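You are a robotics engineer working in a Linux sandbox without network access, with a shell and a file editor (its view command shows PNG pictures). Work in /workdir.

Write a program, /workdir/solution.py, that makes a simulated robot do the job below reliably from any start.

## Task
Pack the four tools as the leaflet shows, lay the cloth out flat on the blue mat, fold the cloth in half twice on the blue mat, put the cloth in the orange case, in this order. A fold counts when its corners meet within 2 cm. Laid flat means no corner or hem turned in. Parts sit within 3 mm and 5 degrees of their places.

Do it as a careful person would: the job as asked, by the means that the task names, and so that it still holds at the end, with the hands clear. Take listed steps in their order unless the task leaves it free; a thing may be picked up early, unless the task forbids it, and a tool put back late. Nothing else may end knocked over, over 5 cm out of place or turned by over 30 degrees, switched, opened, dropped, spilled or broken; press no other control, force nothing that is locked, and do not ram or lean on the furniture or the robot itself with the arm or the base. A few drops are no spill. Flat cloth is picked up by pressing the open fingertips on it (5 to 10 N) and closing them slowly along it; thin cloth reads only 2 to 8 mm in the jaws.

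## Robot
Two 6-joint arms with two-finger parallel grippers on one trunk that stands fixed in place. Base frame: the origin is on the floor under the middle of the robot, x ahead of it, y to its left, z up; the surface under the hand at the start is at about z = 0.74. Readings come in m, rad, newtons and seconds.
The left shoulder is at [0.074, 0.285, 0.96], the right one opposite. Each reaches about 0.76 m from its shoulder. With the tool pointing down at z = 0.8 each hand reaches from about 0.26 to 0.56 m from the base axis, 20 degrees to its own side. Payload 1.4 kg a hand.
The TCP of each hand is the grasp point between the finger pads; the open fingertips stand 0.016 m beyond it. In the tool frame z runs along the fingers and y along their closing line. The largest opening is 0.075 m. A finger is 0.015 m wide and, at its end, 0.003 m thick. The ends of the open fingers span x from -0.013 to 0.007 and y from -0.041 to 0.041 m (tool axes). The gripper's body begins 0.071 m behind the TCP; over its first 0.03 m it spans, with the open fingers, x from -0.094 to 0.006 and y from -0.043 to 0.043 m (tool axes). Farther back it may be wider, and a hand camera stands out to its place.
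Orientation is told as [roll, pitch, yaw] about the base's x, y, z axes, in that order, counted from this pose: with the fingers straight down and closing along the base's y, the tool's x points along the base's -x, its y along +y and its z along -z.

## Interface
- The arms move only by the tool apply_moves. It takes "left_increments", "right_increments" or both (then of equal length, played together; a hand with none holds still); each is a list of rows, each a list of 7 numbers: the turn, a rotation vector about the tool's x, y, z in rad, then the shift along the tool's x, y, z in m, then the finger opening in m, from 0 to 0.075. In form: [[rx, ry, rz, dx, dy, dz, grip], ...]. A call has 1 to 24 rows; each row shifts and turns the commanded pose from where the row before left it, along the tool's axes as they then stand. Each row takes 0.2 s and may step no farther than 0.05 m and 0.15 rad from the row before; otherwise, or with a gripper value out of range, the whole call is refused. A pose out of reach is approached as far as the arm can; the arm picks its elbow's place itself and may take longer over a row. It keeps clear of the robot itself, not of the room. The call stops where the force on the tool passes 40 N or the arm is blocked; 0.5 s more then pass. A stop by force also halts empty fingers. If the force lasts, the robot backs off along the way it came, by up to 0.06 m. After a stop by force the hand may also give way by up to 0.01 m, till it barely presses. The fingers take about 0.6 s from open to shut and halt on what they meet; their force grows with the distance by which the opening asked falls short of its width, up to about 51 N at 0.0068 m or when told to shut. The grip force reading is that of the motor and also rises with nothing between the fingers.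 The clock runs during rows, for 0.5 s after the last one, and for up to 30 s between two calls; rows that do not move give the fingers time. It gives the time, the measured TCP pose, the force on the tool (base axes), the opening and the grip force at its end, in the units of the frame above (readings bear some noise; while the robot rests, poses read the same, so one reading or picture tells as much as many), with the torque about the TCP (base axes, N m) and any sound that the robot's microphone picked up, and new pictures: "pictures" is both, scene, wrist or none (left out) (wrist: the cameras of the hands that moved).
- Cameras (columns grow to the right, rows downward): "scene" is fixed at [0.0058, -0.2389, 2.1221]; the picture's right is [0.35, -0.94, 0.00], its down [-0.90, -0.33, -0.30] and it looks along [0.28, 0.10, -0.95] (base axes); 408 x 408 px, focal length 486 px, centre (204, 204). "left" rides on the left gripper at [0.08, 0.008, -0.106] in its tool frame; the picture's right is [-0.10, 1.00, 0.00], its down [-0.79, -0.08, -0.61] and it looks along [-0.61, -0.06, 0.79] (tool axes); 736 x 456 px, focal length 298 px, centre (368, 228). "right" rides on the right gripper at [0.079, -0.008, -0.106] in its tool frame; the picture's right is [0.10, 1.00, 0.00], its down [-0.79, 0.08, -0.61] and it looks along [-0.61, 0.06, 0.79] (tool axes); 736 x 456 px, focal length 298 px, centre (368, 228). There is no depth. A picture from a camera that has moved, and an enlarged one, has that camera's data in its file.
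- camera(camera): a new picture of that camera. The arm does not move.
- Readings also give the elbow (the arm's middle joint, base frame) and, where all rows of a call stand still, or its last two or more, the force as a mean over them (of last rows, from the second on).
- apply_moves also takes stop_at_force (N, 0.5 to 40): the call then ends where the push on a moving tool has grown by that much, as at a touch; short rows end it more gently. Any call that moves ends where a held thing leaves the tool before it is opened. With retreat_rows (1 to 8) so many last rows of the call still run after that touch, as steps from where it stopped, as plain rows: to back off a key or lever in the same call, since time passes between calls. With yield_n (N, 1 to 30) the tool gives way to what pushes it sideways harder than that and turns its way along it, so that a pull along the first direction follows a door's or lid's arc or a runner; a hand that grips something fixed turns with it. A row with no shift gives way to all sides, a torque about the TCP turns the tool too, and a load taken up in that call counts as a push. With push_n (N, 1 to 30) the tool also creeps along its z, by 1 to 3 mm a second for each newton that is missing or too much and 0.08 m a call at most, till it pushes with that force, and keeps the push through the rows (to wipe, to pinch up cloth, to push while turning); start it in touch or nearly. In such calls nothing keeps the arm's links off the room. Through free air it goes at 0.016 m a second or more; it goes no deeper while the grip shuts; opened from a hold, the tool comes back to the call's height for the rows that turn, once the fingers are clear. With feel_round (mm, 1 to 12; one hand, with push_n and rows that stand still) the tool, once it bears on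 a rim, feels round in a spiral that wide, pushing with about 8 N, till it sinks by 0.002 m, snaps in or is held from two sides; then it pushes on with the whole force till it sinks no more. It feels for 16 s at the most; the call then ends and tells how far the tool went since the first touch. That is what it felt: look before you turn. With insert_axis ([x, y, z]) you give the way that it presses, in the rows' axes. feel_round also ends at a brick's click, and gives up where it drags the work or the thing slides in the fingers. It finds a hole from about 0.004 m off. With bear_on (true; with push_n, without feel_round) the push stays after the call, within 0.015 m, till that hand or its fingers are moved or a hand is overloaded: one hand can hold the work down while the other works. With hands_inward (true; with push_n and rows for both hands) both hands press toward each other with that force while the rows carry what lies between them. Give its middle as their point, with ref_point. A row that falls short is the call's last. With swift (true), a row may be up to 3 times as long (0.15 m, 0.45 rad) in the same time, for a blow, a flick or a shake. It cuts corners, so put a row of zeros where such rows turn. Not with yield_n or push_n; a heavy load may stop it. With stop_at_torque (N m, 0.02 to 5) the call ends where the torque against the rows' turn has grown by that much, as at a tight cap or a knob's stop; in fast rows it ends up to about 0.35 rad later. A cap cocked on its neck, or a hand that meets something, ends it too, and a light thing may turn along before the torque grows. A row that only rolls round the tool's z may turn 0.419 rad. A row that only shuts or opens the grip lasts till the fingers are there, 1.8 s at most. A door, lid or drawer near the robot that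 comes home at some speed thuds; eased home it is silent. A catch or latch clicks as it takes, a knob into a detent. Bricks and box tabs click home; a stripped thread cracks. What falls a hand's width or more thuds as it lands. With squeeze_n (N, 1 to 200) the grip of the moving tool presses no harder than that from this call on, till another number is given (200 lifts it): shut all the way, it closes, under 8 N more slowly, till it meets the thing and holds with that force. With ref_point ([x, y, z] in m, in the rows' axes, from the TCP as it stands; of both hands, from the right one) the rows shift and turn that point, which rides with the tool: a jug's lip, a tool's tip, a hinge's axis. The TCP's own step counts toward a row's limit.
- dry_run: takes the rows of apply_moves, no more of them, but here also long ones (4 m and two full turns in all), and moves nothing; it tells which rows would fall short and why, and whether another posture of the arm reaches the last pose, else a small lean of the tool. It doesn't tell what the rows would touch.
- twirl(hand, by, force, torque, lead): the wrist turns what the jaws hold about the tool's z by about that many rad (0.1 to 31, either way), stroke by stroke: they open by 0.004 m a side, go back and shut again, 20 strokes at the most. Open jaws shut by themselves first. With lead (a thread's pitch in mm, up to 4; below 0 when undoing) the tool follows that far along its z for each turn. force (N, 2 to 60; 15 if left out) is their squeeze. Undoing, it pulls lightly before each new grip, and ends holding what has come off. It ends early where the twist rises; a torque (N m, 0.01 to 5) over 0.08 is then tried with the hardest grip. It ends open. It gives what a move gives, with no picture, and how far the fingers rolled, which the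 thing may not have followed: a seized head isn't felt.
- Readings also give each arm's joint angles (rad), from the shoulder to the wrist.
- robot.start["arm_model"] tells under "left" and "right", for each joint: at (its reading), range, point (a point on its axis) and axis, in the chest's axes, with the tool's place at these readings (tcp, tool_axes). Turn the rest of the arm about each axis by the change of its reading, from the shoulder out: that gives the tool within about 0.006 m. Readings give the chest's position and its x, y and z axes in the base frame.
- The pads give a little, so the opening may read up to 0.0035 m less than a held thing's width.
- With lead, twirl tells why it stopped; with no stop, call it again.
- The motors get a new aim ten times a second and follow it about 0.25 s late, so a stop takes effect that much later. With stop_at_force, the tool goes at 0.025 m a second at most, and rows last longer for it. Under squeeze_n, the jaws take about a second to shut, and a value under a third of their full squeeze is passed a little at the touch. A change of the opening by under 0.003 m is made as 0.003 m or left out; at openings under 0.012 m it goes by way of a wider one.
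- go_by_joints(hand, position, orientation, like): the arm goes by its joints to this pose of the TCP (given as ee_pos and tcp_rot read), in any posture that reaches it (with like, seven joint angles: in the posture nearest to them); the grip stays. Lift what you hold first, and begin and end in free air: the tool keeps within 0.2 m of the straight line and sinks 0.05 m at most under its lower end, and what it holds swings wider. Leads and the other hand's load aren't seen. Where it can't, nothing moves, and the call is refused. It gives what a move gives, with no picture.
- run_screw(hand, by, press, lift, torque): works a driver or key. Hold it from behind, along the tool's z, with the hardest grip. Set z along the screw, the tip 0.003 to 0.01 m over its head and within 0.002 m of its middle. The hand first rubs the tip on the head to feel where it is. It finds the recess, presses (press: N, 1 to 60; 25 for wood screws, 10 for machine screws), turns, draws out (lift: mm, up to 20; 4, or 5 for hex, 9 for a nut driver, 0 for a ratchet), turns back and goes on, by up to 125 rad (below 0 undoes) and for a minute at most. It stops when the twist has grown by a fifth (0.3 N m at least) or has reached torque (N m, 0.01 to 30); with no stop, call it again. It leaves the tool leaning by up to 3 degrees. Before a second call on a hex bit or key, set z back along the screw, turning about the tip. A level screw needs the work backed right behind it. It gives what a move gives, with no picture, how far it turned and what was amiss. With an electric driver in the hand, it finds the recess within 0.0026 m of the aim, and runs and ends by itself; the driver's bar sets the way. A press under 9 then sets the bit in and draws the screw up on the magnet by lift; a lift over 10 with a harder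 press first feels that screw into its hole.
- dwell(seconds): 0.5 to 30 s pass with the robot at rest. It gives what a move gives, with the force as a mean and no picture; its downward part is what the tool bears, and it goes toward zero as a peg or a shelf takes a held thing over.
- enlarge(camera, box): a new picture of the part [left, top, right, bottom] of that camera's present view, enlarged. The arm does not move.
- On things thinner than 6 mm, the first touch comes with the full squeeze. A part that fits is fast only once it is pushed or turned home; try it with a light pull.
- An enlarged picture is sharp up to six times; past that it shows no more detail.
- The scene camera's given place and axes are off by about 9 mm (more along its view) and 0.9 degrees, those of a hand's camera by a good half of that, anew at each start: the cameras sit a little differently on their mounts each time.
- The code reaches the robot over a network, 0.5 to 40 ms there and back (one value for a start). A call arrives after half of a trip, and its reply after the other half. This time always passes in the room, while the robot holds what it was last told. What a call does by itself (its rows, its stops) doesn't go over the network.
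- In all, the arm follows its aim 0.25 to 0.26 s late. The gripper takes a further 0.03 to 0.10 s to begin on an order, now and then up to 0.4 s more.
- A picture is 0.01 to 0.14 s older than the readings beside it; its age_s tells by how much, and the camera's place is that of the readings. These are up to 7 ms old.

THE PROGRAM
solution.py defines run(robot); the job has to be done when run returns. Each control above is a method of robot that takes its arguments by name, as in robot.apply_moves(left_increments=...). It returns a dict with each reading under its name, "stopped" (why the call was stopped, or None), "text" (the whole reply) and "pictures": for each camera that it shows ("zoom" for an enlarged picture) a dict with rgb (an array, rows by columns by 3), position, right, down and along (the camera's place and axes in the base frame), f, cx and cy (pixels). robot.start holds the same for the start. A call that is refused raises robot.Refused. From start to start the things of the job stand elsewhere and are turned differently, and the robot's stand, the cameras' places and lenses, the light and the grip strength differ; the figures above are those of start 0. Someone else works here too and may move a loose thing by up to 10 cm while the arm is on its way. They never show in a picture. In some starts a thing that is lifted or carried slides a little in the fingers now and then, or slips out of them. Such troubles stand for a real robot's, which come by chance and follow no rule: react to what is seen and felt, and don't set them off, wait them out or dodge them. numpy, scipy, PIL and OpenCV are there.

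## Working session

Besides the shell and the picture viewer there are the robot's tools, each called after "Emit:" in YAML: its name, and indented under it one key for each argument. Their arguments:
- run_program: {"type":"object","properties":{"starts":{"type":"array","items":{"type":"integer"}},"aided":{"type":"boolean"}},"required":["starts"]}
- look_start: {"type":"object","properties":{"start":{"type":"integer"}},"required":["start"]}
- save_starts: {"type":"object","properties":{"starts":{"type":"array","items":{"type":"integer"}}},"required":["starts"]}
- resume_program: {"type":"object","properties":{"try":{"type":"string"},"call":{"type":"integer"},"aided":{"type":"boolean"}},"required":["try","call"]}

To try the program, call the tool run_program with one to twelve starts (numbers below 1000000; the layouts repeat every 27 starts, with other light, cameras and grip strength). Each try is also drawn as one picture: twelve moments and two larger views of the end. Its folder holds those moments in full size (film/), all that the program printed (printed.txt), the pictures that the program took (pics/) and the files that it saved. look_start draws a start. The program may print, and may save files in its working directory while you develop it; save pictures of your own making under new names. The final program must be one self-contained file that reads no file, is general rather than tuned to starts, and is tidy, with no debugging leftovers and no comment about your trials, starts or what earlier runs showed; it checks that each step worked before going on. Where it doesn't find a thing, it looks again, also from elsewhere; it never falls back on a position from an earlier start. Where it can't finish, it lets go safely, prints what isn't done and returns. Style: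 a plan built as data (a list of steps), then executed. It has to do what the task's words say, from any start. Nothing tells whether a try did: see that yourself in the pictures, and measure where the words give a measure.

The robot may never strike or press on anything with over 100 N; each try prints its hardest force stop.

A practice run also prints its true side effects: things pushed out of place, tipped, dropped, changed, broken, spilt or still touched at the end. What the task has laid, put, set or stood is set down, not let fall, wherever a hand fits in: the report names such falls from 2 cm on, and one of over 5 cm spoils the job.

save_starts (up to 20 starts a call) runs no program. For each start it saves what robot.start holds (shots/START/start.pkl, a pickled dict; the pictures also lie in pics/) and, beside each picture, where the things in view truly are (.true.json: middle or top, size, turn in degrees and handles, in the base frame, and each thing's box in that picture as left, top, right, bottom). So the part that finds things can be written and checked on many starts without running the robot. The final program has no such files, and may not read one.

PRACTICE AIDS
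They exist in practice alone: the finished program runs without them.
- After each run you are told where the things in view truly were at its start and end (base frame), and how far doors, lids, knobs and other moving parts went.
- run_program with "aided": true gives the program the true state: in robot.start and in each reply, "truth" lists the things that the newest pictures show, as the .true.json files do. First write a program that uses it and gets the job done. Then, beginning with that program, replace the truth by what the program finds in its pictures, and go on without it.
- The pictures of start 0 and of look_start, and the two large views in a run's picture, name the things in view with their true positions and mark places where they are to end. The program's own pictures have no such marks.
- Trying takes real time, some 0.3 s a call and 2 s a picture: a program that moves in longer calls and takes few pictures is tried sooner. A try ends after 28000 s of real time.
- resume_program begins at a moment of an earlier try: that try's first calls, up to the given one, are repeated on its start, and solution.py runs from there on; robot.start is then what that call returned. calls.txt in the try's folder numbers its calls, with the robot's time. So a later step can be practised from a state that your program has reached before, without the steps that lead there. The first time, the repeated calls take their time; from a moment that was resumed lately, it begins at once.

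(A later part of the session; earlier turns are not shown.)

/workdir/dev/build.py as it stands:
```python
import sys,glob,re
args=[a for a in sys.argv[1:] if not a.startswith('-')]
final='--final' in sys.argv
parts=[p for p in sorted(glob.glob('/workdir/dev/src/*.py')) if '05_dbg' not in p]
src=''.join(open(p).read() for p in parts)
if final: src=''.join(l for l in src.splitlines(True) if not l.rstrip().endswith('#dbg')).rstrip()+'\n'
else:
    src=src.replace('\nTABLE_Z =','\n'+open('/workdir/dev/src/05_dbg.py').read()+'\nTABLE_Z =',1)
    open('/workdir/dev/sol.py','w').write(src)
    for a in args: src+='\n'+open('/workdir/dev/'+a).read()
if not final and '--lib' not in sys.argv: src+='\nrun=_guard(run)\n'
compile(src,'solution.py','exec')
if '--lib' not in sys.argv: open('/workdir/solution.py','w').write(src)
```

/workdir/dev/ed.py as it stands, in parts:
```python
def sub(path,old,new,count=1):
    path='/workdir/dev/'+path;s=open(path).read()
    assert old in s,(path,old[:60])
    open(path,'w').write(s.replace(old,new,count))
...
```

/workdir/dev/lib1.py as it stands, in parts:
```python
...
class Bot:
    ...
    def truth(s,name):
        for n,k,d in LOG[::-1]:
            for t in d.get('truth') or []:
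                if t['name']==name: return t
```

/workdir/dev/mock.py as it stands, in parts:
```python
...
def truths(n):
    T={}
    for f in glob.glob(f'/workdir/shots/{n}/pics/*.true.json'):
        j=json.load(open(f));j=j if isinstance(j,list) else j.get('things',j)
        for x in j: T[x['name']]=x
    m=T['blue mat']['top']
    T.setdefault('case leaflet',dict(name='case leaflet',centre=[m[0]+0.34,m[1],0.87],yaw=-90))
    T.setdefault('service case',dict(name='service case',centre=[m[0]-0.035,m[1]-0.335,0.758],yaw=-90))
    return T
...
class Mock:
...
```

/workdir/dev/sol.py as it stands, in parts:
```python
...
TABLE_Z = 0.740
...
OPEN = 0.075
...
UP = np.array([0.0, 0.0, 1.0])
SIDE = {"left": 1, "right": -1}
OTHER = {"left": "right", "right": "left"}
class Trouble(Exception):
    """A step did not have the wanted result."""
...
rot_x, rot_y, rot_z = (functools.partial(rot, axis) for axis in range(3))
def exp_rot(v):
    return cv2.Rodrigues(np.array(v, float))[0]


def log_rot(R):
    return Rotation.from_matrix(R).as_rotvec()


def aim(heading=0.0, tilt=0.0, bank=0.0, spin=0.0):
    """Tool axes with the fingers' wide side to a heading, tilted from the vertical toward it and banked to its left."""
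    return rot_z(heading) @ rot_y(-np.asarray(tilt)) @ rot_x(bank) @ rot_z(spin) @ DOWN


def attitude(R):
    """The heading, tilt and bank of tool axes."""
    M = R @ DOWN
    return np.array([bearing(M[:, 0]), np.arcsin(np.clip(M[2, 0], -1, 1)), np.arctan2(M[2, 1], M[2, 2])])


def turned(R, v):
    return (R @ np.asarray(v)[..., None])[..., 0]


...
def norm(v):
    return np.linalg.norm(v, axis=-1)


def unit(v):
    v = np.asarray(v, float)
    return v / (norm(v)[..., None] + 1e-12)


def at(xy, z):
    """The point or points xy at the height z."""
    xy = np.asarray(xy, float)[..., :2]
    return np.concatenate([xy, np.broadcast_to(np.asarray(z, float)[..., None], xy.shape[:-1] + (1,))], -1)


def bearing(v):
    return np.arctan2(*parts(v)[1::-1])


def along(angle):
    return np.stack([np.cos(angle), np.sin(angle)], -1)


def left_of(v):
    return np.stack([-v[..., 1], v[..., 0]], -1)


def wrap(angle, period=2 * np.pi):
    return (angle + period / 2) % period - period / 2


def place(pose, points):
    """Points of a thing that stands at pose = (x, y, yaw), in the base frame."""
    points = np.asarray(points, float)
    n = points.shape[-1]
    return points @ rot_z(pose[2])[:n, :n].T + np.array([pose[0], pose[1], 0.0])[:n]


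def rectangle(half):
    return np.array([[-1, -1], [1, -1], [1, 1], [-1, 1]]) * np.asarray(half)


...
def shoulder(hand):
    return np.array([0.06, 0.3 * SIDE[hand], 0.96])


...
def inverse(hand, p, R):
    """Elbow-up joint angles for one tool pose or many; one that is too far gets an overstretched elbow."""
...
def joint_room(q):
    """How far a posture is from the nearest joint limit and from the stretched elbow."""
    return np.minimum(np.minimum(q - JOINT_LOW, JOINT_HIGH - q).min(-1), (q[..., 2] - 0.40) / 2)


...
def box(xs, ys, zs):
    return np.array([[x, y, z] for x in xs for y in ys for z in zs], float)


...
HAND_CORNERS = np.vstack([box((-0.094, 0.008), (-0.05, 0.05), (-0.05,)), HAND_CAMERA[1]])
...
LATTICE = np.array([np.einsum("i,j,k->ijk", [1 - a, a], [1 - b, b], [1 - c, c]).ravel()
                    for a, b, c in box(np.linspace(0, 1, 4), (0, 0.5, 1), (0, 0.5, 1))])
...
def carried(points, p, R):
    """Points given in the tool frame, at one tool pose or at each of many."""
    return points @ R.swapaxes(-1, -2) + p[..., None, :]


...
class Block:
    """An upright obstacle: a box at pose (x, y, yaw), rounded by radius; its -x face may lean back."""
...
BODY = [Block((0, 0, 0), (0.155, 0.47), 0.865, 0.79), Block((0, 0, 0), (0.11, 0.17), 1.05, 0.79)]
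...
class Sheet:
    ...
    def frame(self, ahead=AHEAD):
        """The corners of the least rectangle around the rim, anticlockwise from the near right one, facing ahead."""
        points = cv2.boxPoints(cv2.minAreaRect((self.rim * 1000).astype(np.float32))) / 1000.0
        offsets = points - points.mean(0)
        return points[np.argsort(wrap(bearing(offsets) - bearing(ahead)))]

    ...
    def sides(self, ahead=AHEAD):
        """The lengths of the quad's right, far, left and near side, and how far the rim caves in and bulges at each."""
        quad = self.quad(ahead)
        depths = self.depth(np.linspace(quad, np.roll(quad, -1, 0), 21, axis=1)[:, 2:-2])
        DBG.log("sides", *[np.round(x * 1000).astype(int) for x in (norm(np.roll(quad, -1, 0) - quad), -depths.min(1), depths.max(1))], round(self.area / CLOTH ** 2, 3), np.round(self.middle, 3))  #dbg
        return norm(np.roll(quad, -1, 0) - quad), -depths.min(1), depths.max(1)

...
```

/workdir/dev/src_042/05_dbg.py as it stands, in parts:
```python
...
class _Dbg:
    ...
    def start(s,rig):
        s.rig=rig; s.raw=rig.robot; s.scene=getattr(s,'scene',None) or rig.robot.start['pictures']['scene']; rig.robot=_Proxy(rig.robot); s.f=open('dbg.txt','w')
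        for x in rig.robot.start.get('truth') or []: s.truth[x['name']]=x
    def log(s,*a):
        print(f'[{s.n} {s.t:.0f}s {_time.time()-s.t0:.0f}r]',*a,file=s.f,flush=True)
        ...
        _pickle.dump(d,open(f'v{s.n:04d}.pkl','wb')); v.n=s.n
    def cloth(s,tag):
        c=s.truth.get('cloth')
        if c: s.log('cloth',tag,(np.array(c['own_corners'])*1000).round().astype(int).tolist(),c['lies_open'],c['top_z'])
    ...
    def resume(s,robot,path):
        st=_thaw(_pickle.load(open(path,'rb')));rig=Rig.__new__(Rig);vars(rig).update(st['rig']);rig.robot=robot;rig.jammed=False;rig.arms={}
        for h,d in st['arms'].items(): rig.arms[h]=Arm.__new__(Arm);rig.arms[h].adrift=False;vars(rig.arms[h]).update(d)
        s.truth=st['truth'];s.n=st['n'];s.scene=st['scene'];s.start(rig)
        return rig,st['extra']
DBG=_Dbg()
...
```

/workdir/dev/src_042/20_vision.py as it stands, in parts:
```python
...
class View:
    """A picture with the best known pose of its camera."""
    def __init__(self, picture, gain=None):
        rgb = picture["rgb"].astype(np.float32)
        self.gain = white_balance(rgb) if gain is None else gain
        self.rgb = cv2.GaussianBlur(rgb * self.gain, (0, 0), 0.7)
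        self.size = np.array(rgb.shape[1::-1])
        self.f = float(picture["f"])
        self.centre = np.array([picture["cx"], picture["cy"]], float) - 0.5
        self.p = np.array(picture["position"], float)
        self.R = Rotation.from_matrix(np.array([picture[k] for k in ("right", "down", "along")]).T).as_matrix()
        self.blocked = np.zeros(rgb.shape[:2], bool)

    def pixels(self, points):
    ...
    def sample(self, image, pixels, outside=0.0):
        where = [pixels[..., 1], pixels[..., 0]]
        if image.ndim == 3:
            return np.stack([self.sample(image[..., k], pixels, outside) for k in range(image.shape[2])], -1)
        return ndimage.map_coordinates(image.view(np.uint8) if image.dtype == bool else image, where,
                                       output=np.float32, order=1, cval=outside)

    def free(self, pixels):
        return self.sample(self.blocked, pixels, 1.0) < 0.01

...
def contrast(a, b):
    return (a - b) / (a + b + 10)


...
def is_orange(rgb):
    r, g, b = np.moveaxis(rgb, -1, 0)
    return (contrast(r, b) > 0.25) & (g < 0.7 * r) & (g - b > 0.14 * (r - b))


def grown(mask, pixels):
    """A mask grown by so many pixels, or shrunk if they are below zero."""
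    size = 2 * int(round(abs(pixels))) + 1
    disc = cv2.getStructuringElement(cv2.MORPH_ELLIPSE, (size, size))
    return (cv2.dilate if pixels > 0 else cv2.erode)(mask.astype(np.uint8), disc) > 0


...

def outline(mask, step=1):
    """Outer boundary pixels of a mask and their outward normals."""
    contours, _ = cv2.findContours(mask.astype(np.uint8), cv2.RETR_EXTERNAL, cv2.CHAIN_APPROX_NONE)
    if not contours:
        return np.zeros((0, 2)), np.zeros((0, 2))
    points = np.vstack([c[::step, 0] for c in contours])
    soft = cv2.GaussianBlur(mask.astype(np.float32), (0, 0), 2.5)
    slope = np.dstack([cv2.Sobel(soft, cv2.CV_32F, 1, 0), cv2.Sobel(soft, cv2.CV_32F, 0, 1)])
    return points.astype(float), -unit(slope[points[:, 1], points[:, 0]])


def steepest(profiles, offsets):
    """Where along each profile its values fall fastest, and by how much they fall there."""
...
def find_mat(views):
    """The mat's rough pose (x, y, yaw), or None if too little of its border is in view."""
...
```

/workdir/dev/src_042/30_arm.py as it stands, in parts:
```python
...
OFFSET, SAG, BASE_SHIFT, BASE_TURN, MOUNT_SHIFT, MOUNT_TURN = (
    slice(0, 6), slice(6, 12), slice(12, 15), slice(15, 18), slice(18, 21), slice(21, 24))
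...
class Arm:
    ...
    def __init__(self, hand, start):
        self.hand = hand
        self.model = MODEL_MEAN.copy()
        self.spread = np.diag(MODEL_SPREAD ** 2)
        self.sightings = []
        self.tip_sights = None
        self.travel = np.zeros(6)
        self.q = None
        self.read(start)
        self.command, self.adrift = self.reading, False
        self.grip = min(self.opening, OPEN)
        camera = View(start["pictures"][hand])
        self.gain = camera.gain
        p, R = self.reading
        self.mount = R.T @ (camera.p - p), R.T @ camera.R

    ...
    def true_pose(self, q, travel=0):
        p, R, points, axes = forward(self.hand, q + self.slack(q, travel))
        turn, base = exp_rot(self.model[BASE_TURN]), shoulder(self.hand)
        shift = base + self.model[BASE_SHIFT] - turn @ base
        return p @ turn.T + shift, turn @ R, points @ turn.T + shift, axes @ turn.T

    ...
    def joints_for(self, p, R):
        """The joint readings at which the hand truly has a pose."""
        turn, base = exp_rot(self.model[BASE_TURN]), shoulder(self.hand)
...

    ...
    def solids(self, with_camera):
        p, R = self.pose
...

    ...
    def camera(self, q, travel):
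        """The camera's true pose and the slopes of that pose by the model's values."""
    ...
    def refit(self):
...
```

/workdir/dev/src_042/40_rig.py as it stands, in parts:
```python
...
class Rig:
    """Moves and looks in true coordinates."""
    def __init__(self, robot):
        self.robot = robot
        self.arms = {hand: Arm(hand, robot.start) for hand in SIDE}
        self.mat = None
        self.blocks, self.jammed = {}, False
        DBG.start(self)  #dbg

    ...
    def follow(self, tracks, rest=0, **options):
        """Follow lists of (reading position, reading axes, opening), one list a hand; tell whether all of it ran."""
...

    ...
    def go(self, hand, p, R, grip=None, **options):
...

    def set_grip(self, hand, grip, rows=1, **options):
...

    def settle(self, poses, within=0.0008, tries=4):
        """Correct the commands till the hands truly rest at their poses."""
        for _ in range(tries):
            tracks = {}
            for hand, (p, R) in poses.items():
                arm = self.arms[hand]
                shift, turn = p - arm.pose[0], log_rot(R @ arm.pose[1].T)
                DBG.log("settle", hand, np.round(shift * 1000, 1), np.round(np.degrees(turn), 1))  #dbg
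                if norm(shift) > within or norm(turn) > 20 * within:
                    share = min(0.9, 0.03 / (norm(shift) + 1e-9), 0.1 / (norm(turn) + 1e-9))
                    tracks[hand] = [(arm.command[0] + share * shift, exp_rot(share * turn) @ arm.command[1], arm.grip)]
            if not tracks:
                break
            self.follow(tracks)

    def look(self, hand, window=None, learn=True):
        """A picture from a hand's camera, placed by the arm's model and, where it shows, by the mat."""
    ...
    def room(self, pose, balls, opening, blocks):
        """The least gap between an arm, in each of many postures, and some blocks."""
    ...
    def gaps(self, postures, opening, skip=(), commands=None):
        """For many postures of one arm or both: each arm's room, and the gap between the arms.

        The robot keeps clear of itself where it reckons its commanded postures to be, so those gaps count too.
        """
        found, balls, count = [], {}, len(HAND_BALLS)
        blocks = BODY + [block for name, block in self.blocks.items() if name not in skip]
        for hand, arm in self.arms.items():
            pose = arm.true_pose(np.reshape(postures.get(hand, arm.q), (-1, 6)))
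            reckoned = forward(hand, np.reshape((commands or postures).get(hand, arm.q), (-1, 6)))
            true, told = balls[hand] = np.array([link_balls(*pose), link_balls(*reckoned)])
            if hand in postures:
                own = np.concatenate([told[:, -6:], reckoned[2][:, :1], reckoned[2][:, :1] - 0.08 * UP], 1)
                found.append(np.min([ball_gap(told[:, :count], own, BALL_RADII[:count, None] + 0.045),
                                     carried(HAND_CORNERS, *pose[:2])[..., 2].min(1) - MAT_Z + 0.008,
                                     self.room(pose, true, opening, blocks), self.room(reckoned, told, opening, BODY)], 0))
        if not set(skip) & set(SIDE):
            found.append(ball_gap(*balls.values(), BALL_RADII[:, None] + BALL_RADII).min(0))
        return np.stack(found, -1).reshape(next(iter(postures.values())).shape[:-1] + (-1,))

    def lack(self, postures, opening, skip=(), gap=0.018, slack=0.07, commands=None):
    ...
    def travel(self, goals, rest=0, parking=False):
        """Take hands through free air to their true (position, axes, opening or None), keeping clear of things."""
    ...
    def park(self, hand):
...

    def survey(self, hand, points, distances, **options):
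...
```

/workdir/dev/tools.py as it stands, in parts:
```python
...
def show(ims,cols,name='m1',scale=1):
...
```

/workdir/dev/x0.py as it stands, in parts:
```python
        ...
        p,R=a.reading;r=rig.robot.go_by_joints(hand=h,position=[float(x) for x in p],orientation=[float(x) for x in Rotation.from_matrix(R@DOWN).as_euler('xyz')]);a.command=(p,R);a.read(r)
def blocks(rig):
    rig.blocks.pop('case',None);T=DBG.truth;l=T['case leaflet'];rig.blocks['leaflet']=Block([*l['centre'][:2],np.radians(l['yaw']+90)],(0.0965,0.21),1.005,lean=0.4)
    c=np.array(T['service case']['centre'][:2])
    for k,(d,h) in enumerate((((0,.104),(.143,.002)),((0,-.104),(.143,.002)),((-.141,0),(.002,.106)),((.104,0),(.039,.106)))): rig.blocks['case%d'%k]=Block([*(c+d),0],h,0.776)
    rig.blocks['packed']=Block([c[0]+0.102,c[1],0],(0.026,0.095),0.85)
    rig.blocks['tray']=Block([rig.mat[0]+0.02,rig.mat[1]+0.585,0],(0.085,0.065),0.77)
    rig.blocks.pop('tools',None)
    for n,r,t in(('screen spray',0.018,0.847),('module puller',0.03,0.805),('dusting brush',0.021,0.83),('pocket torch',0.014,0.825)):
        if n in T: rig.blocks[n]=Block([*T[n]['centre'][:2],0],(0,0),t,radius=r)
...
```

```bash
cd /workdir/dev; cat > src/50_things.py <<'E'
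# -------------------------------------------------- the tools and their case

FLOOR_Z, FOAM_Z, RIM_Z = 0.744, 0.772, 0.776
STANDING = np.diag([0.02, 0.02, 0.0005, 0.001, 0.001, 0.5])


def disc(radius):
    return radius * along(np.linspace(0, 2 * np.pi, 24, endpoint=False))


def prism(ring, low, high, taper=1.0):
    return np.vstack([at(ring, low), at(taper * ring, high)])


def rounded(solid, radius):
    return (solid[:, None] + radius * unit(box(*[(-1, 0, 1)] * 3))).reshape(-1, 3)


def standing(spot, yaw, z=TABLE_Z):
    return at(spot, z), rot_z(yaw)


def chained(first, second):
    """The pose that second, given in the frame of the pose first, has in the frame that first is given in."""
    return first[0] + turned(first[1], second[0]), first[1] @ second[1]


def inverted(pose):
    R = pose[1].swapaxes(-1, -2)
    return -turned(R, pose[0]), R


def beyond_hull(pixels, corners):
    """How far pixels lie outside the convex hull of some corners."""
    hull = corners[cv2.convexHull(corners.astype(np.float32), returnPoints=False)[:, 0]]
    normals = -left_of(unit(np.roll(hull, -1, 0) - hull))
    return (pixels @ normals.T - (hull * normals).sum(1)).max(1)


class Shape:
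    """A thing that is known by its colour.

    Each of its layers, from the bottom up, tells whether it has that colour, and shows where all its solids show.
    """

    def __init__(self, name, colour, shade, layers, yaws, marks=None):
        self.name, self.colour, self.shade, self.layers, self.yaws = name, colour, np.array(shade, float), layers, yaws
        self.painted = [solids[0] for coloured, *solids in layers if coloured]
        self.marks = self.painted if marks is None else marks

    def beyond(self, view, pixels, pose):
        """How far pixels lie outside the coloured part."""
        distance = np.full(len(pixels), 1e3)
        for coloured, *solids in self.layers:
            gap = np.max([beyond_hull(pixels, view.pixels(carried(solid, *pose))) for solid in solids], 0)
            distance = np.minimum(distance, gap) if coloured else np.maximum(distance, -gap)
        return distance

    def border(self, view):
        """The pixels at which the colour ends."""
        points, normals = outline(view.mask(self.colour) & ~view.blocked, 2)
        offsets = np.arange(-3, 3.1, 0.5)
        line = points[:, None] + offsets[:, None] * normals[:, None]
        shift, _ = steepest(view.sample(view.rgb, line) @ self.shade, offsets)
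        return (points + shift[:, None] * normals)[view.free(line).all(1)]

    def fit(self, views, pose, spread, reach=8.0):
        """The pose near a given one that fits the views best; the columns of spread are likely twists from it."""
        def moved(shares):
            twist = spread @ shares
            return pose[0] + twist[:3], exp_rot(twist[3:]) @ pose[1]

        def misfit(shares):
            return np.concatenate([self.beyond(view, border, moved(shares)) for view, border in zip(views, borders)])

        borders = [self.border(view) for view in views]
        borders = [border[np.abs(self.beyond(view, border, pose)) < 2.5 * reach] for view, border in zip(views, borders)]
        shares, prior = np.zeros(spread.shape[1]), np.eye(spread.shape[1])
        for scale in np.r_[np.geomspace(reach, 0.8, 8), 0.8, 0.8]:
            errors = misfit(shares)
            slopes = np.array([misfit(shares + 0.02 * way) - errors for way in prior]).T / 0.02
            weights = 1 / (1 + (errors / scale) ** 2) ** 2 / (2 * scale) ** 2
            shares -= np.linalg.solve(slopes.T @ (slopes * weights[:, None]) + prior, slopes.T @ (weights * errors) + shares)
        return moved(shares)

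    def match(self, views, pose):
        """How well the colour covers what it should in each view and nothing near it, from zero to one."""
        scores = []
        for view in views:
            corners = view.pixels(carried(np.vstack(self.painted), *pose))
            low, high = np.clip([corners.min(0) - 4, corners.max(0) + 4], 0, view.size)
            pixels = box(*np.linspace(low, high, 40).T, (0,))[:, :2]
            distance, seen = self.beyond(view, pixels, pose), view.sample(view.mask(self.colour), pixels) > 0.5
            near = view.free(pixels) & (distance < 0.1 * (high - low).max()) & (np.abs(distance) > 0.7)
            scores.append((near & seen & (distance < 0)).sum() / max((near & (seen | (distance < 0))).sum(), 60))
        return np.array(scores)

    def find(self, views, spots):
        """The pose in which the thing stands near one of many spots, or None if it is not seen well from two sides."""
        def colour_at(points):
            pixels = [view.pixels(points) for view in views]
            return np.mean([view.sample(view.mask(self.colour), px) for view, px in zip(views, pixels)], 0)

        middles = np.concatenate([np.tile(mark.mean(0), (len(mark[::1 + len(mark) // 12]), 1)) for mark in self.marks])
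        offsets = np.concatenate([mark[::1 + len(mark) // 12] for mark in self.marks]) - middles
        found = []
        for yaw in self.yaws:
            near = spots[colour_at(carried(np.unique(middles, axis=0), *standing(spots, yaw))).max(1) > 0.3 / len(views)]
            if len(near):
                inside, outside = (colour_at(carried(middles + size * offsets + pad * unit(offsets), *standing(near, yaw)))
                                   for size, pad in ((0.55, 0.0), (1.4, 0.008)))
                votes = inside.mean(1) - outside.mean(1)
                best = (votes > votes.max() - 0.05) & (norm(near - near[votes.argmax()]) < 0.08)
                found.append(self.fit(views, standing(near[best].mean(0), yaw), STANDING, 5 + 100 * norm(offsets).max()))
        scores = [np.sort(self.match(views, pose))[::-1] for pose in found]
        best = max(range(len(found)), key=lambda k: scores[k].sum(), default=None)
        DBG.log("find", self.name, None if best is None else (np.round(scores[best], 2), DBG.off(self.name, found[best])))  #dbg
        return found[best] if found and scores[best][0] > 0.6 and scores[best][1] > 0.4 else None


class Tool(Shape):
    """A tool whose foot is its frame's origin and whose longer side lies along x.

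    Its body is made of rounded boxes (half length, half breadth, radius, top); it is gripped at a height where it
    has the given length and breadth. The pocket is its place in the case.
    """

    def __init__(self, name, colour, shade, layers, body, height, widths, pocket):
        self.round = widths[0] == widths[1]
        super().__init__(name, colour, shade, layers, [0.0] if self.round else np.radians([0, 45, 90, 135]))
        self.body, self.height, self.widths = body, height, widths
        self.pocket = standing(pocket, 0.0, FLOOR_Z - TABLE_Z)
        self.points = np.vstack([LATTICE @ box((-x - r, x + r), (-y - r, y + r), (0, top)) for x, y, r, top in body])

    def blocks(self, pose):
        return [Block((*pose[0][:2], bearing(pose[1][:, 0])), (x, y), pose[0][2] + top, radius=r) for x, y, r, top in self.body]


TOOLS = [
    Tool("screen spray", is_navy, (-1, -1, 2),
         [(True, prism(disc(0.0173), 0.0295, 0.0675)), (False, prism(disc(0.0172), 0.0675, 0.082, 0.55)),
          (True, prism(disc(0.0094), 0.082, 0.1055))],
         [(0, 0, 0.0175, 0.08), (0, 0, 0.0095, 0.106)], 0.060, (0.034, 0.034), (0.139, 0.0755)),
    Tool("module puller", is_red, (1, -1, 0),
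         [(True, prism(rectangle((0.0085, 0.0058)), 0.0144, 0.047)),
          (True, rounded(prism(rectangle((0.0257, 0.0053)), 0.051, 0.060), 0.004))],
         [(0.025, 0.016, 0, 0.014), (0.03, 0.0095, 0, 0.064)], 0.056, (0.060, 0.018), (0.139, 0.0187)),
    Tool("dusting brush", is_green, (-1, 1, 0),
         [(True, prism(rectangle((0.020, 0.006)), 0.0, 0.0575)), (False, prism(rectangle((0.0205, 0.0065)), 0.0575, 0.09))],
         [(0.0205, 0.0065, 0, 0.09)], 0.058, (0.041, 0.013), (0.139, -0.034)),
    Tool("pocket torch", is_purple, (0, -1, 1), [(True, prism(disc(0.010), 0.030, 0.080))],
         [(0, 0, 0.013, 0.084)], 0.062, (0.020, 0.020), (0.139, -0.079)),
]

# The case's origin lies under the middle of its free floor; its foam insert lies toward +x.
CASE = Shape("service case", is_orange, (1, 0, -1),
             [(True, box((-0.106, 0.180), (-0.106, 0.106), (0.0, 0.036))),
              (False, box((0.102, 0.176), (-0.102, 0.102), (0.004, 0.032)), box((-0.102, 0.176), (-0.102, 0.102), (0.036,)))],
             np.radians([0, 90, 180, 270]), [prism(disc(0.12), 0.004, 0.004)])
CASE_WALLS = (((0.037, 0.104), (0.143, 0.002), RIM_Z), ((0.037, -0.104), (0.143, 0.002), RIM_Z),
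              ((-0.104, 0), (0.002, 0.106), RIM_Z), ((0.178, 0), (0.002, 0.106), RIM_Z), ((0.139, 0), (0.037, 0.102), FOAM_Z))

# The leaflet is known by the orange drawings on its leaning face.
LEAFLET_HALF, LEAFLET_TOP, LEAFLET_LEAN = (0.0965, 0.21), 1.005, 0.61
LEAFLET = Shape("case leaflet", is_orange, (1, 0, -1), [
    (True, np.array([[rise * np.sin(LEAFLET_LEAN) - LEAFLET_HALF[0], y, rise * np.cos(LEAFLET_LEAN)] for y, rise in drawing]))
    for drawing in (((-0.163, 0.020), (-0.090, 0.020), (-0.092, 0.093), (-0.166, 0.093)),
                    ((0.092, 0.053), (0.047, 0.096), (-0.040, 0.083), (0.023, 0.025)),
                    ((0.210, 0.195), (0.190, 0.218), (0.125, 0.212), (0.166, 0.175)))], np.radians([-10, 0, 10]))


E
cat > src/52_bench.py <<'E'
# ------------------------------------------------------ getting to know the bench

# Places (x, y to the hand's side, z) and attitudes (heading, tilt, spin) from which the mat shows an arm's errors.
CALIBRATION = [(0.41, 0.04, 0.90, 0.27, 0.50, -0.08), (0.35, 0.15, 0.90, 1.16, 0.52, 0.67), (0.36, 0.34, 0.89, -0.09, -0.21, 0.60),
               (0.30, 0.19, 0.95, 1.44, -0.10, 0.42), (0.50, 0.26, 0.95, 0.73, 0.24, 0.95), (0.39, 0.30, 0.90, 1.43, 0.63, -0.62)]


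def anchor(rig):
    """Shift the frame, which hangs on the mat's rough pose, so that the shoulders lie where the robot has them."""
    left, right = (arm.model[BASE_SHIFT] for arm in rig.arms.values())
    shift, yaw = -at(left + right, 0.0) / 2, (left - right)[0] / norm(shoulder("left") - shoulder("right"))
    middle = (shoulder("left") + shoulder("right")) / 2
    move = middle + shift - rot_z(yaw) @ middle, rot_z(yaw)
    rig.mat = np.r_[chained(move, standing(rig.mat, 0.0))[0][:2], rig.mat[2] + yaw]
    for arm in rig.arms.values():
        arm.sightings = [(q, travel, *chained(move, (p, R)), *evidence) for q, travel, p, R, *evidence in arm.sightings]
        arm.refit()
    DBG.log("anchor", np.round(shift, 3), round(yaw, 3), np.round(rig.mat, 4))  #dbg


def calibrate(rig):
    """Find the mat, and learn from views of it where the hands and their cameras truly are."""
    views = [View(picture) for picture in rig.robot.start["pictures"].values()]
    for hand in (*SIDE, None):
        rig.mat = find_mat(views)
        if rig.mat is not None:
            break
        if hand is None:
            raise Trouble("the mat is nowhere to be seen")
        rig.park(hand)
        views += [rig.look(hand), View(rig.robot.camera(camera="scene")["pictures"]["scene"])]
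    x, y, _ = rig.mat
    rig.blocks = {LEAFLET.name: [Block((x + 0.32, y, 0), (0.1, 0.33), LEAFLET_TOP, lean=0.55)],
                  "unseen": [Block((x + 0.2, y - 0.45, 0), (0.25, 0.24), 0.85)],
                  "beside the mat": [Block((x, y + 0.62, 0), (0.12, 0.1), 0.77)]}
    for hand in SIDE:
        rig.look(hand)
    for hand, side in SIDE.items():
        rig.park(OTHER[hand])
        for ahead, aside, z, heading, tilt, spin in CALIBRATION:
            p = [ahead + 0.5 * (x - 0.41), 0.8 * y + side * aside, z]
            rig.travel({hand: (p, aim(-side * heading, tilt, 0, -side * spin), None)}, rest=1)
            rig.look(hand)
        if len(rig.arms[hand].sightings) < 4:
            raise Trouble("the %s hand's camera does not see the mat well" % hand)
    anchor(rig)
    anchor(rig)


def search(rig, shapes, middle, half, height, views=()):
    """Look at a part of the table from one side after another till all the shapes are found. Gives poses and views."""
    spots = middle + box(*[np.arange(-h, h, 0.005) for h in half], (0,))[:, :2]
    sights = at(middle, TABLE_Z) + box(*[np.linspace(-h, h, 4) for h in half], (0, height))
    views, poses = list(views), {}
    for _ in range(5):
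        views.append(rig.survey("right", sights[sights[:, 0] > 0.19], (0.3, 0.55), upright=0.5, lowest=0.92,
                                away_from=[view.p for view in views]))
        if len(views) > 1:
            poses.update({shape.name: shape.find(views, spots) for shape in shapes if poses.get(shape.name) is None})
            if all(pose is not None for pose in poses.values()):
                return poses, views
    raise Trouble("not to be seen: " + ", ".join(name for name, pose in poses.items() if pose is None))


def note_case(rig, pose):
    rig.poses[CASE.name] = pose
    where = (*pose[0][:2], bearing(pose[1][:, 0]))
    rig.blocks[CASE.name] = [Block((*place(where, middle), where[2]), half, top) for middle, half, top in CASE_WALLS]


def note_tool(rig, tool, pose):
    rig.poses[tool.name], rig.blocks[tool.name] = pose, tool.blocks(pose)


def find_tools(rig, tools):
    """Find where some tools stand."""
    rig.set_grip("right", 0.0)
    poses, _ = search(rig, tools, rig.mat[:2] + [0.16, -0.38], (0.28, 0.27), 0.08)
    for tool in tools:
        note_tool(rig, tool, poses[tool.name])


def survey_bench(rig):
    """Find the leaflet's stand, the case and the tools."""
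    rig.set_grip("right", 0.0)
    p, R = search(rig, [LEAFLET], rig.mat[:2] + [0.33, 0.0], (0.09, 0.2), 0.15)[0][LEAFLET.name]
    rig.blocks[LEAFLET.name] = [Block((*p[:2], bearing(R[:, 0])), LEAFLET_HALF, LEAFLET_TOP, radius=0.006, lean=LEAFLET_LEAN)]
    note_case(rig, search(rig, [CASE], rig.mat[:2] + [-0.04, -0.34], (0.15, 0.13), 0.04)[0][CASE.name])
    find_tools(rig, TOOLS)
    del rig.blocks["unseen"]


E
cat > src/55_packing.py <<'E'
# --------------------------------------------------------- packing the tools

APPROACH, CLEARANCE = 0.075, 0.009
IN_HAND = np.diag([0.003, 0.0015, 0.002, 0.025, 0.06, 0.025])
IN_VIEW = np.diag([0.004, 0.004, 0.001, 0.004, 0.004, 0.02])
TILTS = np.radians(np.arange(-30, 66, 5))


def crampedness(rig, tool, hand_poses, opening, rises):
    """How much the right hand lacks room at each of many poses, on the way there and at some rises above them."""
    arm, (p, R) = rig.arms["right"], hand_poses
    steps = np.array([p - back * R[..., 2] for back in (APPROACH, APPROACH / 2)] + [p + rise * UP for rise in rises])
    postures = arm.joints_for(steps, R)
    low = carried(HAND_CORNERS, p, R)[..., 2].min(-1) - TABLE_Z
    lack, possible = np.full(p.shape[:-1], 9.0), (joint_room(postures).min(0) > 0) & (low > 0.026)
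    if possible.any():
        lack[possible] = rig.lack({"right": postures[:, possible]}, opening, [tool.name], 0.016, 0.07).max(0)
    return lack


def plan_seating(rig, tool, grips, seat, width):
    """For each grip, a pose of the hand in the tool's frame: the best pose of the tool at its seat, and its cost."""
    yaws = np.arange(0, 2 * np.pi, np.pi / 12 if tool.round else np.pi)
    p, R = chained((seat[0], (seat[1] @ rot_z(yaws))[:, None]), grips)
    costs = (4 * crampedness(rig, tool, (p, R), width + 0.012, (0.0, 0.04)) ** 2
             + 0.1 * wrap(bearing(-R[..., 0]) - bearing(p - shoulder("right"))) ** 2)
    return seat[1] @ rot_z(yaws[costs.argmin(0)]), costs.min(0)


def plan_grip(rig, tool, seat):
    """A pose of the hand in the tool's frame that has room both where the tool stands and at a seat, and the width held."""
    pose, choices = rig.poses[tool.name], []
    for heading in np.arange(0, 2 * np.pi, np.pi / 12 if tool.round else np.pi / 2):
        width = tool.widths[abs(np.cos(heading)) > 0.5]
        grips = np.tile(tool.height * UP, (len(TILTS), 1)), aim(heading, TILTS)
        if not (tool.round and choices):
            seating = plan_seating(rig, tool, grips, seat, width)[1]
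        p, R = chained(pose, grips)
        costs = (4 * crampedness(rig, tool, (p, R), min(width + 2 * CLEARANCE, OPEN), (0.0, 0.045)) ** 2 + seating
                 + 0.1 * wrap(bearing(-R[..., 0]) - bearing(p - shoulder("right"))) ** 2 + 0.5 * TILTS ** 2 + 10 * width)
        choices.append((costs.min(), (tool.height * UP, aim(heading, TILTS[costs.argmin()])), width))
    cost, grip, width = min(choices, key=lambda choice: choice[0])
    DBG.log("grip", tool.name, round(cost, 2), np.round(np.degrees(attitude(pose[1] @ grip[1])[:2])), width)  #dbg
    return grip, width, cost


def see_held(rig, tool, view, held):
    """The pose of a held tool in the hand's frame, from a view and a likely pose."""
    hand = rig.arms["right"].pose
    pose = tool.fit([view], chained(hand, held), np.kron(np.eye(2), hand[1]) @ IN_HAND)
    DBG.log("held", np.round(tool.match([view], pose), 2), np.round(inverted(hand)[1] @ (pose[0] - chained(hand, held)[0]) * 1000, 1), np.round(np.degrees(log_rot(hand[1].T @ pose[1] @ held[1].T)), 1), DBG.off(tool.name, pose))  #dbg
    if tool.match([view], pose)[0] < 0.6:
        raise Trouble("the %s has slipped in the fingers" % tool.name)
    held = chained(inverted(hand), pose)
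    rig.arms["right"].load = carried(tool.points, *held)
    return held


def take_tool(rig, tool, grip, width):
    """Grip a tool and lift it. Gives its pose in the hand's frame."""
    arm, opening = rig.arms["right"], min(width + 2 * CLEARANCE, OPEN)
    p, R = chained(rig.poses[tool.name], grip)
    rig.travel({"right": (p - APPROACH * R[:, 2], R, opening)}, rest=1)
    for back in (APPROACH / 2, 0.0):
        views = [rig.look("right", learn=False)]
        pose = tool.fit(views, rig.poses[tool.name], STANDING * 0.3)
        DBG.log("seen", np.round(tool.match(views, pose), 2), DBG.off(tool.name, pose))  #dbg
        if tool.match(views, pose)[0] < 0.6 or norm(pose[0] - rig.poses[tool.name][0]) > 0.012:
            raise Trouble("the %s has been moved" % tool.name)
        note_tool(rig, tool, pose)
        p, R = chained(pose, grip)
        rig.go("right", p - back * R[:, 2] + (arm.true_pose(inverse("right", *arm.command))[0] - arm.pose[0]) * (back == 0), R, step=0.015, rest=1)
        rig.settle({"right": (p - back * R[:, 2], R)}, 0.0015 if back == 0 else 0.002, 3)
    rig.set_grip("right", 0.0, rest=1)
    DBG.log("gripped", arm.opening, np.round((arm.pose[0] - p) * 1000, 1))  #dbg
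    if not -0.005 < arm.opening - width < 0.004:
        raise Trouble("the %s is not between the fingers" % tool.name)
    held = inverted((grip[0] + pose[1].T @ (arm.pose[0] - p - R[:, 1] * ((arm.pose[0] - p) @ R[:, 1])), grip[1]))
    del rig.blocks[tool.name]
    arm.load = carried(tool.points, *held)
    rig.go("right", p + 0.05 * UP, R, step=0.02, rest=1)
    return see_held(rig, tool, rig.look("right", learn=False), held)


def seat_tool(rig, tool, held, width):
    """Bring a held tool over its pocket, as one picture shows both, and lower it to the case's floor."""
    def hand_at(height):
        seat = chained(case, tool.pocket)[0] + height * UP
        return chained((seat, case[1] @ turn), inverted(held))

    def height():
        return chained(arm.pose, held)[0][2] - chained(case, tool.pocket)[0][2]

    arm, case, depth = rig.arms["right"], rig.poses[CASE.name], FOAM_Z - FLOOR_Z
    turn = case[1].T @ plan_seating(rig, tool, [x[None] for x in inverted(held)], chained(case, tool.pocket), width)[0][0]
    rig.travel({"right": (*hand_at(depth + 0.03), None)}, rest=1)
    for miss in 0.002 * np.array([[0, 0, 0], [0, 0, 0], [1, 0, 0], [-1, 0, 0], [0, 1, 0], [0, -1, 0]]):
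        for above in (0.01, 0.003):
            if not arm.holding:
                raise Trouble("the %s slipped out of the fingers" % tool.name)
            view = rig.look("right", learn=False)
            held = see_held(rig, tool, view, held)
            case = CASE.fit([view], case, IN_VIEW)
            DBG.log("case", np.round(CASE.match([view], case), 2), DBG.off(CASE.name, case))  #dbg
            if CASE.match([view], case)[0] < 0.7:
                raise Trouble("the case has been moved")
            p, R = hand_at(depth + above)
            rig.settle({"right": (p + miss, R)}, 0.002 if above > 0.005 else 0.0006, 3 if above > 0.005 else 5)
        rig.look("right", learn=False); DBG.log("over", DBG.off(tool.name, chained(arm.pose, held)), DBG.rel(tool.name))  #dbg
        rig.nudge("right", -0.015 * UP, rows=4)
        DBG.log("dipped", round(height(), 4), DBG.rel(tool.name))  #dbg
        if height() < depth - 0.004:
            break
        rig.nudge("right", 0.02 * UP, rows=2)
    else:
        raise Trouble("the %s does not go into its pocket" % tool.name)
    for _ in range(3):
        rig.nudge("right", -(max(height(), 0) + 0.006) * UP, rows=4)
        DBG.log("sunk", round(height(), 4), DBG.rel(tool.name))  #dbg
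        if height() < 0.002:
            break
    note_tool(rig, tool, chained(arm.pose, held))


def let_go(rig, width):
    """Open the right hand and draw it back along its fingers."""
    arm = rig.arms["right"]
    p, R = arm.pose
    arm.load = None
    rig.set_grip("right", min(width + 0.012, OPEN), rest=1)
    rig.go("right", p - APPROACH * R[:, 2], R, step=0.015, rest=1)


def is_packed(rig, tool):
    """Whether a new view shows a tool in its pocket."""
    view = rig.look("right", learn=False)
    case = CASE.fit([view], rig.poses[CASE.name], IN_VIEW)
    seat = chained(case, tool.pocket)
    p, R = pose = tool.fit([view], seat, np.diag([0.0007, 0.0007, 0.005, 0.03, 0.03, 0.03]))
    DBG.log("packed", np.round(tool.match([view], pose), 2), np.round((p - seat[0]) * 1000, 1), np.round(np.degrees(log_rot(R @ seat[1].T)), 1), DBG.rel(tool.name))  #dbg
    return tool.match([view], pose)[0] > 0.6 and norm(p - seat[0]) < 0.003 and norm(log_rot(R @ seat[1].T)) < 0.085


def pack_tool(rig, tool):
    """Take a tool from where it stands and set it into its pocket."""
    for _ in range(4):
        grip, width, cost = plan_grip(rig, tool, chained(rig.poses[CASE.name], tool.pocket))
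        try:
            if cost > 5:
                raise Trouble("there is no room to grip the %s" % tool.name)
            seat_tool(rig, tool, take_tool(rig, tool, grip, width), width)
            let_go(rig, width)
            is_packed(rig, tool)
            return
        except Trouble as trouble:
            DBG.log("TROUBLE", trouble, where(trouble))  #dbg
            if rig.arms["right"].load is not None or "moved" not in str(trouble):
                raise
            find_tools(rig, TOOLS[TOOLS.index(tool):])
    raise Trouble("the %s could not be packed" % tool.name)


E
python - <<'E'
from ed import *
sub('src/20_vision.py','''        self.blocked = np.zeros(rgb.shape[:2], bool)
''','''        self.blocked, self.masks = np.zeros(rgb.shape[:2], bool), {}

    def mask(self, colour):
        """Where a colour test holds, without specks and small holes."""
        if colour not in self.masks:
            self.masks[colour] = cv2.medianBlur(colour(self.rgb).astype(np.uint8), 3) > 0
        return self.masks[colour]
''')
sub('src/20_vision.py','''def grown(mask''','''def is_navy(rgb):
    r, g, b = np.moveaxis(rgb, -1, 0)
    return (contrast(b, g) > 0.2) & (contrast(g, r) > 0.08)


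def is_red(rgb):
    r, g, b = np.moveaxis(rgb, -1, 0)
    return (contrast(r, g) > 0.3) & (g - b < 0.17 * (r - b))


def is_green(rgb):
    r, g, b = np.moveaxis(rgb, -1, 0)
    return (contrast(g, r) > 0.16) & (contrast(g, b) > 0.1)


def is_purple(rgb):
    r, g, b = np.moveaxis(rgb, -1, 0)
    return (contrast(b, g) > 0.18) & (contrast(r, g) > 0.04) & (b > r)


def grown(mask''')
sub('src/20_vision.py','(g - b > 0.14 * (r - b))','(g - b > 0.19 * (r - b))')
sub('src/20_vision.py','''def outline(mask, step=1):
    """Outer boundary pixels of a mask and their outward normals."""
    contours, _ = cv2.findContours(mask.astype(np.uint8), cv2.RETR_EXTERNAL, cv2.CHAIN_APPROX_NONE)''','''def outline(mask, step=1, holes=False):
    """Boundary pixels of a mask and their outward normals."""
    contours, _ = cv2.findContours(mask.astype(np.uint8), cv2.RETR_LIST if holes else cv2.RETR_EXTERNAL, cv2.CHAIN_APPROX_NONE)''')
sub('src/50_things.py','& ~view.blocked, 2)','& ~view.blocked, 2, holes=True)')
sub('src/30_arm.py','        self.tip_sights = None\n','        self.load = None\n')
sub('src/40_rig.py','self.blocks, self.jammed = {}, False','self.poses, self.blocks, self.jammed = {}, {}, False')
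sub('src/40_rig.py','[block for name, block in self.blocks.items() if name not in skip]','[block for name, some in self.blocks.items() if name not in skip for block in some]')
sub('src/40_rig.py','''self.room(reckoned, told, opening, BODY)], 0))
''','''self.room(reckoned, told, opening, BODY)], 0))
                if arm.load is not None and not skip:
                    load = carried(arm.load, *pose[:2])
                    found.append(np.min([block.distance(load) for block in blocks] + [load[..., 2] - TABLE_Z - 0.018], (0, 2)))
''')
sub('src/40_rig.py','''    def settle(self''','''    def nudge(self, hand, shift, rows):
        """Shift a hand's command, which keeps the offset at which the soft arm follows it."""
        arm = self.arms[hand]
        return self.follow({hand: [(arm.command[0] + share * shift, arm.command[1], arm.grip)
                                   for share in np.linspace(0, 1, rows + 1)[1:]]}, rest=1)

    def settle(self''')
sub('src/05_dbg.py','''    def cloth(s,tag):''','''    def off(s,name,pose):
        t=s.truth.get(name)
        if not t or 'blue mat' not in s.truth: return ''
        p,R=pose;c=np.array([0.037,0,0.018]) if name=='service case' else np.array([0,0,t['size'][2]/2]);m=s.rig.mat;q=p+R@c
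        q=place((0,0,-m[2]),q-[m[0],m[1],0])+[*s.truth['blue mat']['top'][:2],0];yaw=np.degrees(bearing(R[:,0])-m[2])-t['yaw']-90*(name!='dusting brush')
        return f"off {np.round((q-t['centre'])*1000,1)} {wrap(yaw,180)*(name[-5:] not in 'spray torch'):.1f}"
    def rel(s,name):
        t=s.truth.get(name);c=s.truth.get('service case')
        return f"true {np.round((np.array(t['centre'])-c['centre']+[0.037,0,0.014-t['size'][2]/2])*1000).astype(int)} yaw {t['yaw']} tilt {t['tilt']}" if t and c else ''
    def cloth(s,tag):''')
sub('src/05_dbg.py',"s.truth=st['truth'];","rig.blocks={k:b if type(b) is list else [b] for k,b in rig.blocks.items()};vars(rig).setdefault('poses',{});[vars(a).setdefault('load',None) for a in rig.arms.values()]\n        s.truth=st['truth'];")
E
sed -i 's/^def blocks(rig):/def blocks(rig):\n    _blocks(rig);rig.blocks={k:b if type(b) is list else [b] for k,b in rig.blocks.items()}\ndef _blocks(rig):/' x0.py
python build.py --lib; cat > t7.py <<'E'
from tools import *
import mock
def bench(n):
    m=mock.Mock(n);rig=Rig(m);T=m.T;rig.mat=np.r_[T['blue mat']['top'][:2],0];l=T['case leaflet']
    rig.blocks[LEAFLET.name]=[Block((*l['centre'][:2],np.radians(l['yaw']+90)),LEAFLET_HALF,LEAFLET_TOP,radius=0.006,lean=LEAFLET_LEAN)]
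    note_case(rig,standing(np.array(T['service case']['centre'][:2])-[0.037,0],0));rig.park('left')
    for t in TOOLS:
        if t.name in T: note_tool(rig,t,standing(T[t.name]['centre'][:2],np.radians(T[t.name]['yaw']+90*(t.name!='dusting brush'))))
    return rig
if __name__=='__main__':
  import time;os.chdir('/tmp/mock')
  for n in range(27):
    rig=bench(n);o=[];t0=time.time()
    for t in TOOLS:
        if t.name not in rig.poses: continue
        seat=chained(rig.poses[CASE.name],t.pocket);g,w,c=plan_grip(rig,t,seat)
        o.append(f"{t.name[-5:]} {c:5.1f} {np.round(np.degrees(attitude(rig.poses[t.name][1]@g[1])[:2])).astype(int).tolist()}{'X' if w>t.widths[1] else ''}");note_tool(rig,t,seat)
    print(n,*o,round(time.time()-t0),sep=' | ')
E
python t7.py
```

```text
Traceback (most recent call last):
  File "/workdir/dev/t7.py", line 16, in <module>
    seat=chained(rig.poses[CASE.name],t.pocket);g,w,c=plan_grip(rig,t,seat)
                                                      ~~~~~~~~~^^^^^^^^^^^^
  File "/workdir/dev/sol.py", line 1331, in plan_grip
    width = tool.widths[abs(np.cos(heading)) > 0.5]
            ~~~~~~~~~~~^^^^^^^^^^^^^^^^^^^^^^^^^^^^
TypeError: tuple indices must be integers or slices, not numpy.bool
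```

```bash
cd /workdir/dev; sed -i 's/width = tool.widths\[abs(np.cos(heading)) > 0.5\]/width = tool.widths[int(abs(np.cos(heading)) > 0.5)]/' src/55_packing.py; python build.py --lib; python t7.py
```

```text
0 | spray   0.9 [-47, 40] | uller   2.3 [-30, 40]X | brush   0.5 [12, 40] | torch   0.6 [8, 30] | 1
1 | spray   0.6 [6, 30] | uller   0.8 [41, 15] | brush   0.5 [20, 35] | torch   0.6 [-8, 35] | 1
2 | spray   0.6 [9, 30] | uller   0.7 [26, 10] | brush 324.3 [-54, 0] | torch   0.6 [-21, 30] | 1
3 | spray   0.7 [-23, 40] | uller   0.8 [39, 10] | brush   0.3 [-53, 5] | torch   2.9 [72, 55] | 1
4 | spray   0.5 [-43, 10] | uller   0.9 [-43, 25] | brush   0.6 [-40, 35] | torch   0.6 [-3, 30] | 1
5 | spray   0.5 [7, 25] | uller   0.7 [-42, 10] | brush   1.3 [-21, 25]X | torch   0.4 [24, 10] | 1
6 | spray   0.5 [-17, 20] | uller 324.8 [63, 10] | brush   0.4 [-24, 20] | torch   0.3 [-38, 0] | 1
7 | spray   0.8 [21, 50] | uller   0.7 [-11, 15] | brush   0.2 [-44, 0] | torch   0.4 [16, 10] | 1
8 | spray   0.5 [-28, 20] | uller   1.6 [-8, 25] | brush   0.4 [27, 15] | torch   0.3 [8, 10] | 1
9 | spray   0.4 [6, 15] | uller   0.7 [-34, 10] | brush   0.7 [44, 55] | torch   0.5 [9, 20] | 1
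10 | spray   0.6 [-13, 35] | uller   2.3 [-25, 25]X | brush   0.4 [37, 15] | torch   0.3 [-13, 15] | 1
11 | spray   0.5 [-18, 15] | uller   0.8 [19, 50] | brush   0.4 [62, 0] | torch   0.5 [1, 20] | 1
12 | spray   0.5 [-22, 25] | uller   5.3 [-35, 50]X | brush   0.3 [3, 15] | torch   0.4 [-1, 10] | 1
13 | spray   0.8 [-20, 50] | uller 324.7 [-55, 10] | brush   0.5 [14, 30] | torch   0.3 [-27, 0] | 1
14 | spray   0.5 [7, 15] | uller   0.9 [-83, 55] | brush   0.2 [-3, 0] | torch   0.3 [-12, 5] | 1
15 | spray   0.5 [-29, 0] | uller 324.8 [67, 10] | brush   0.2 [24, 0] | torch   0.3 [14, 0] | 1
16 | spray   0.8 [8, 50] | uller   0.8 [-23, 45] | brush   0.4 [60, 0] | torch   0.6 [-13, 30] | 1
17 | spray   0.7 [28, 40] | uller   2.3 [11, 35]X | brush   0.3 [-16, 5] | torch   0.4 [-24, 15] | 1
18 | spray   0.7 [6, 40] | uller   1.0 [11, 55] | brush   0.4 [51, 5] | torch   1.9 [1, 55] | 0
19 | spray   0.5 [-1, 10] | uller   4.3 [-26, 40]X | brush   4.7 [-40, 45]X | torch   0.7 [1, 35] | 1
20 | spray   0.6 [-8, 30] | uller   0.7 [-24, 20] | torch   0.2 [0, 10] | 0
21 | spray   0.7 [8, 40] | uller 324.9 [81, 10] | brush   0.3 [25, 5] | torch   0.9 [39, 55] | 0
22 | spray   0.6 [-37, 25] | uller   6.3 [-69, 45] | brush   0.4 [24, 15] | torch   0.4 [-12, 20] | 1
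23 | spray   0.6 [-8, 25] | uller   0.9 [-107, 10] | brush   1.6 [-60, 35] | torch   0.3 [-13, 10] | 1
24 | spray   0.5 [-9, 10] | uller   0.9 [-7, 35] | brush   1.2 [14, 35]X | torch   0.3 [-30, 0] | 1
25 | spray   1.0 [14, 55] | uller   0.8 [30, 20] | brush   0.3 [-17, 15] | torch   0.4 [23, 20] | 1
26 | spray   0.5 [-8, 10] | uller   2.3 [-4, 35]X | brush   1.8 [-36, 25] | torch   0.6 [-11, 30] | 1
```

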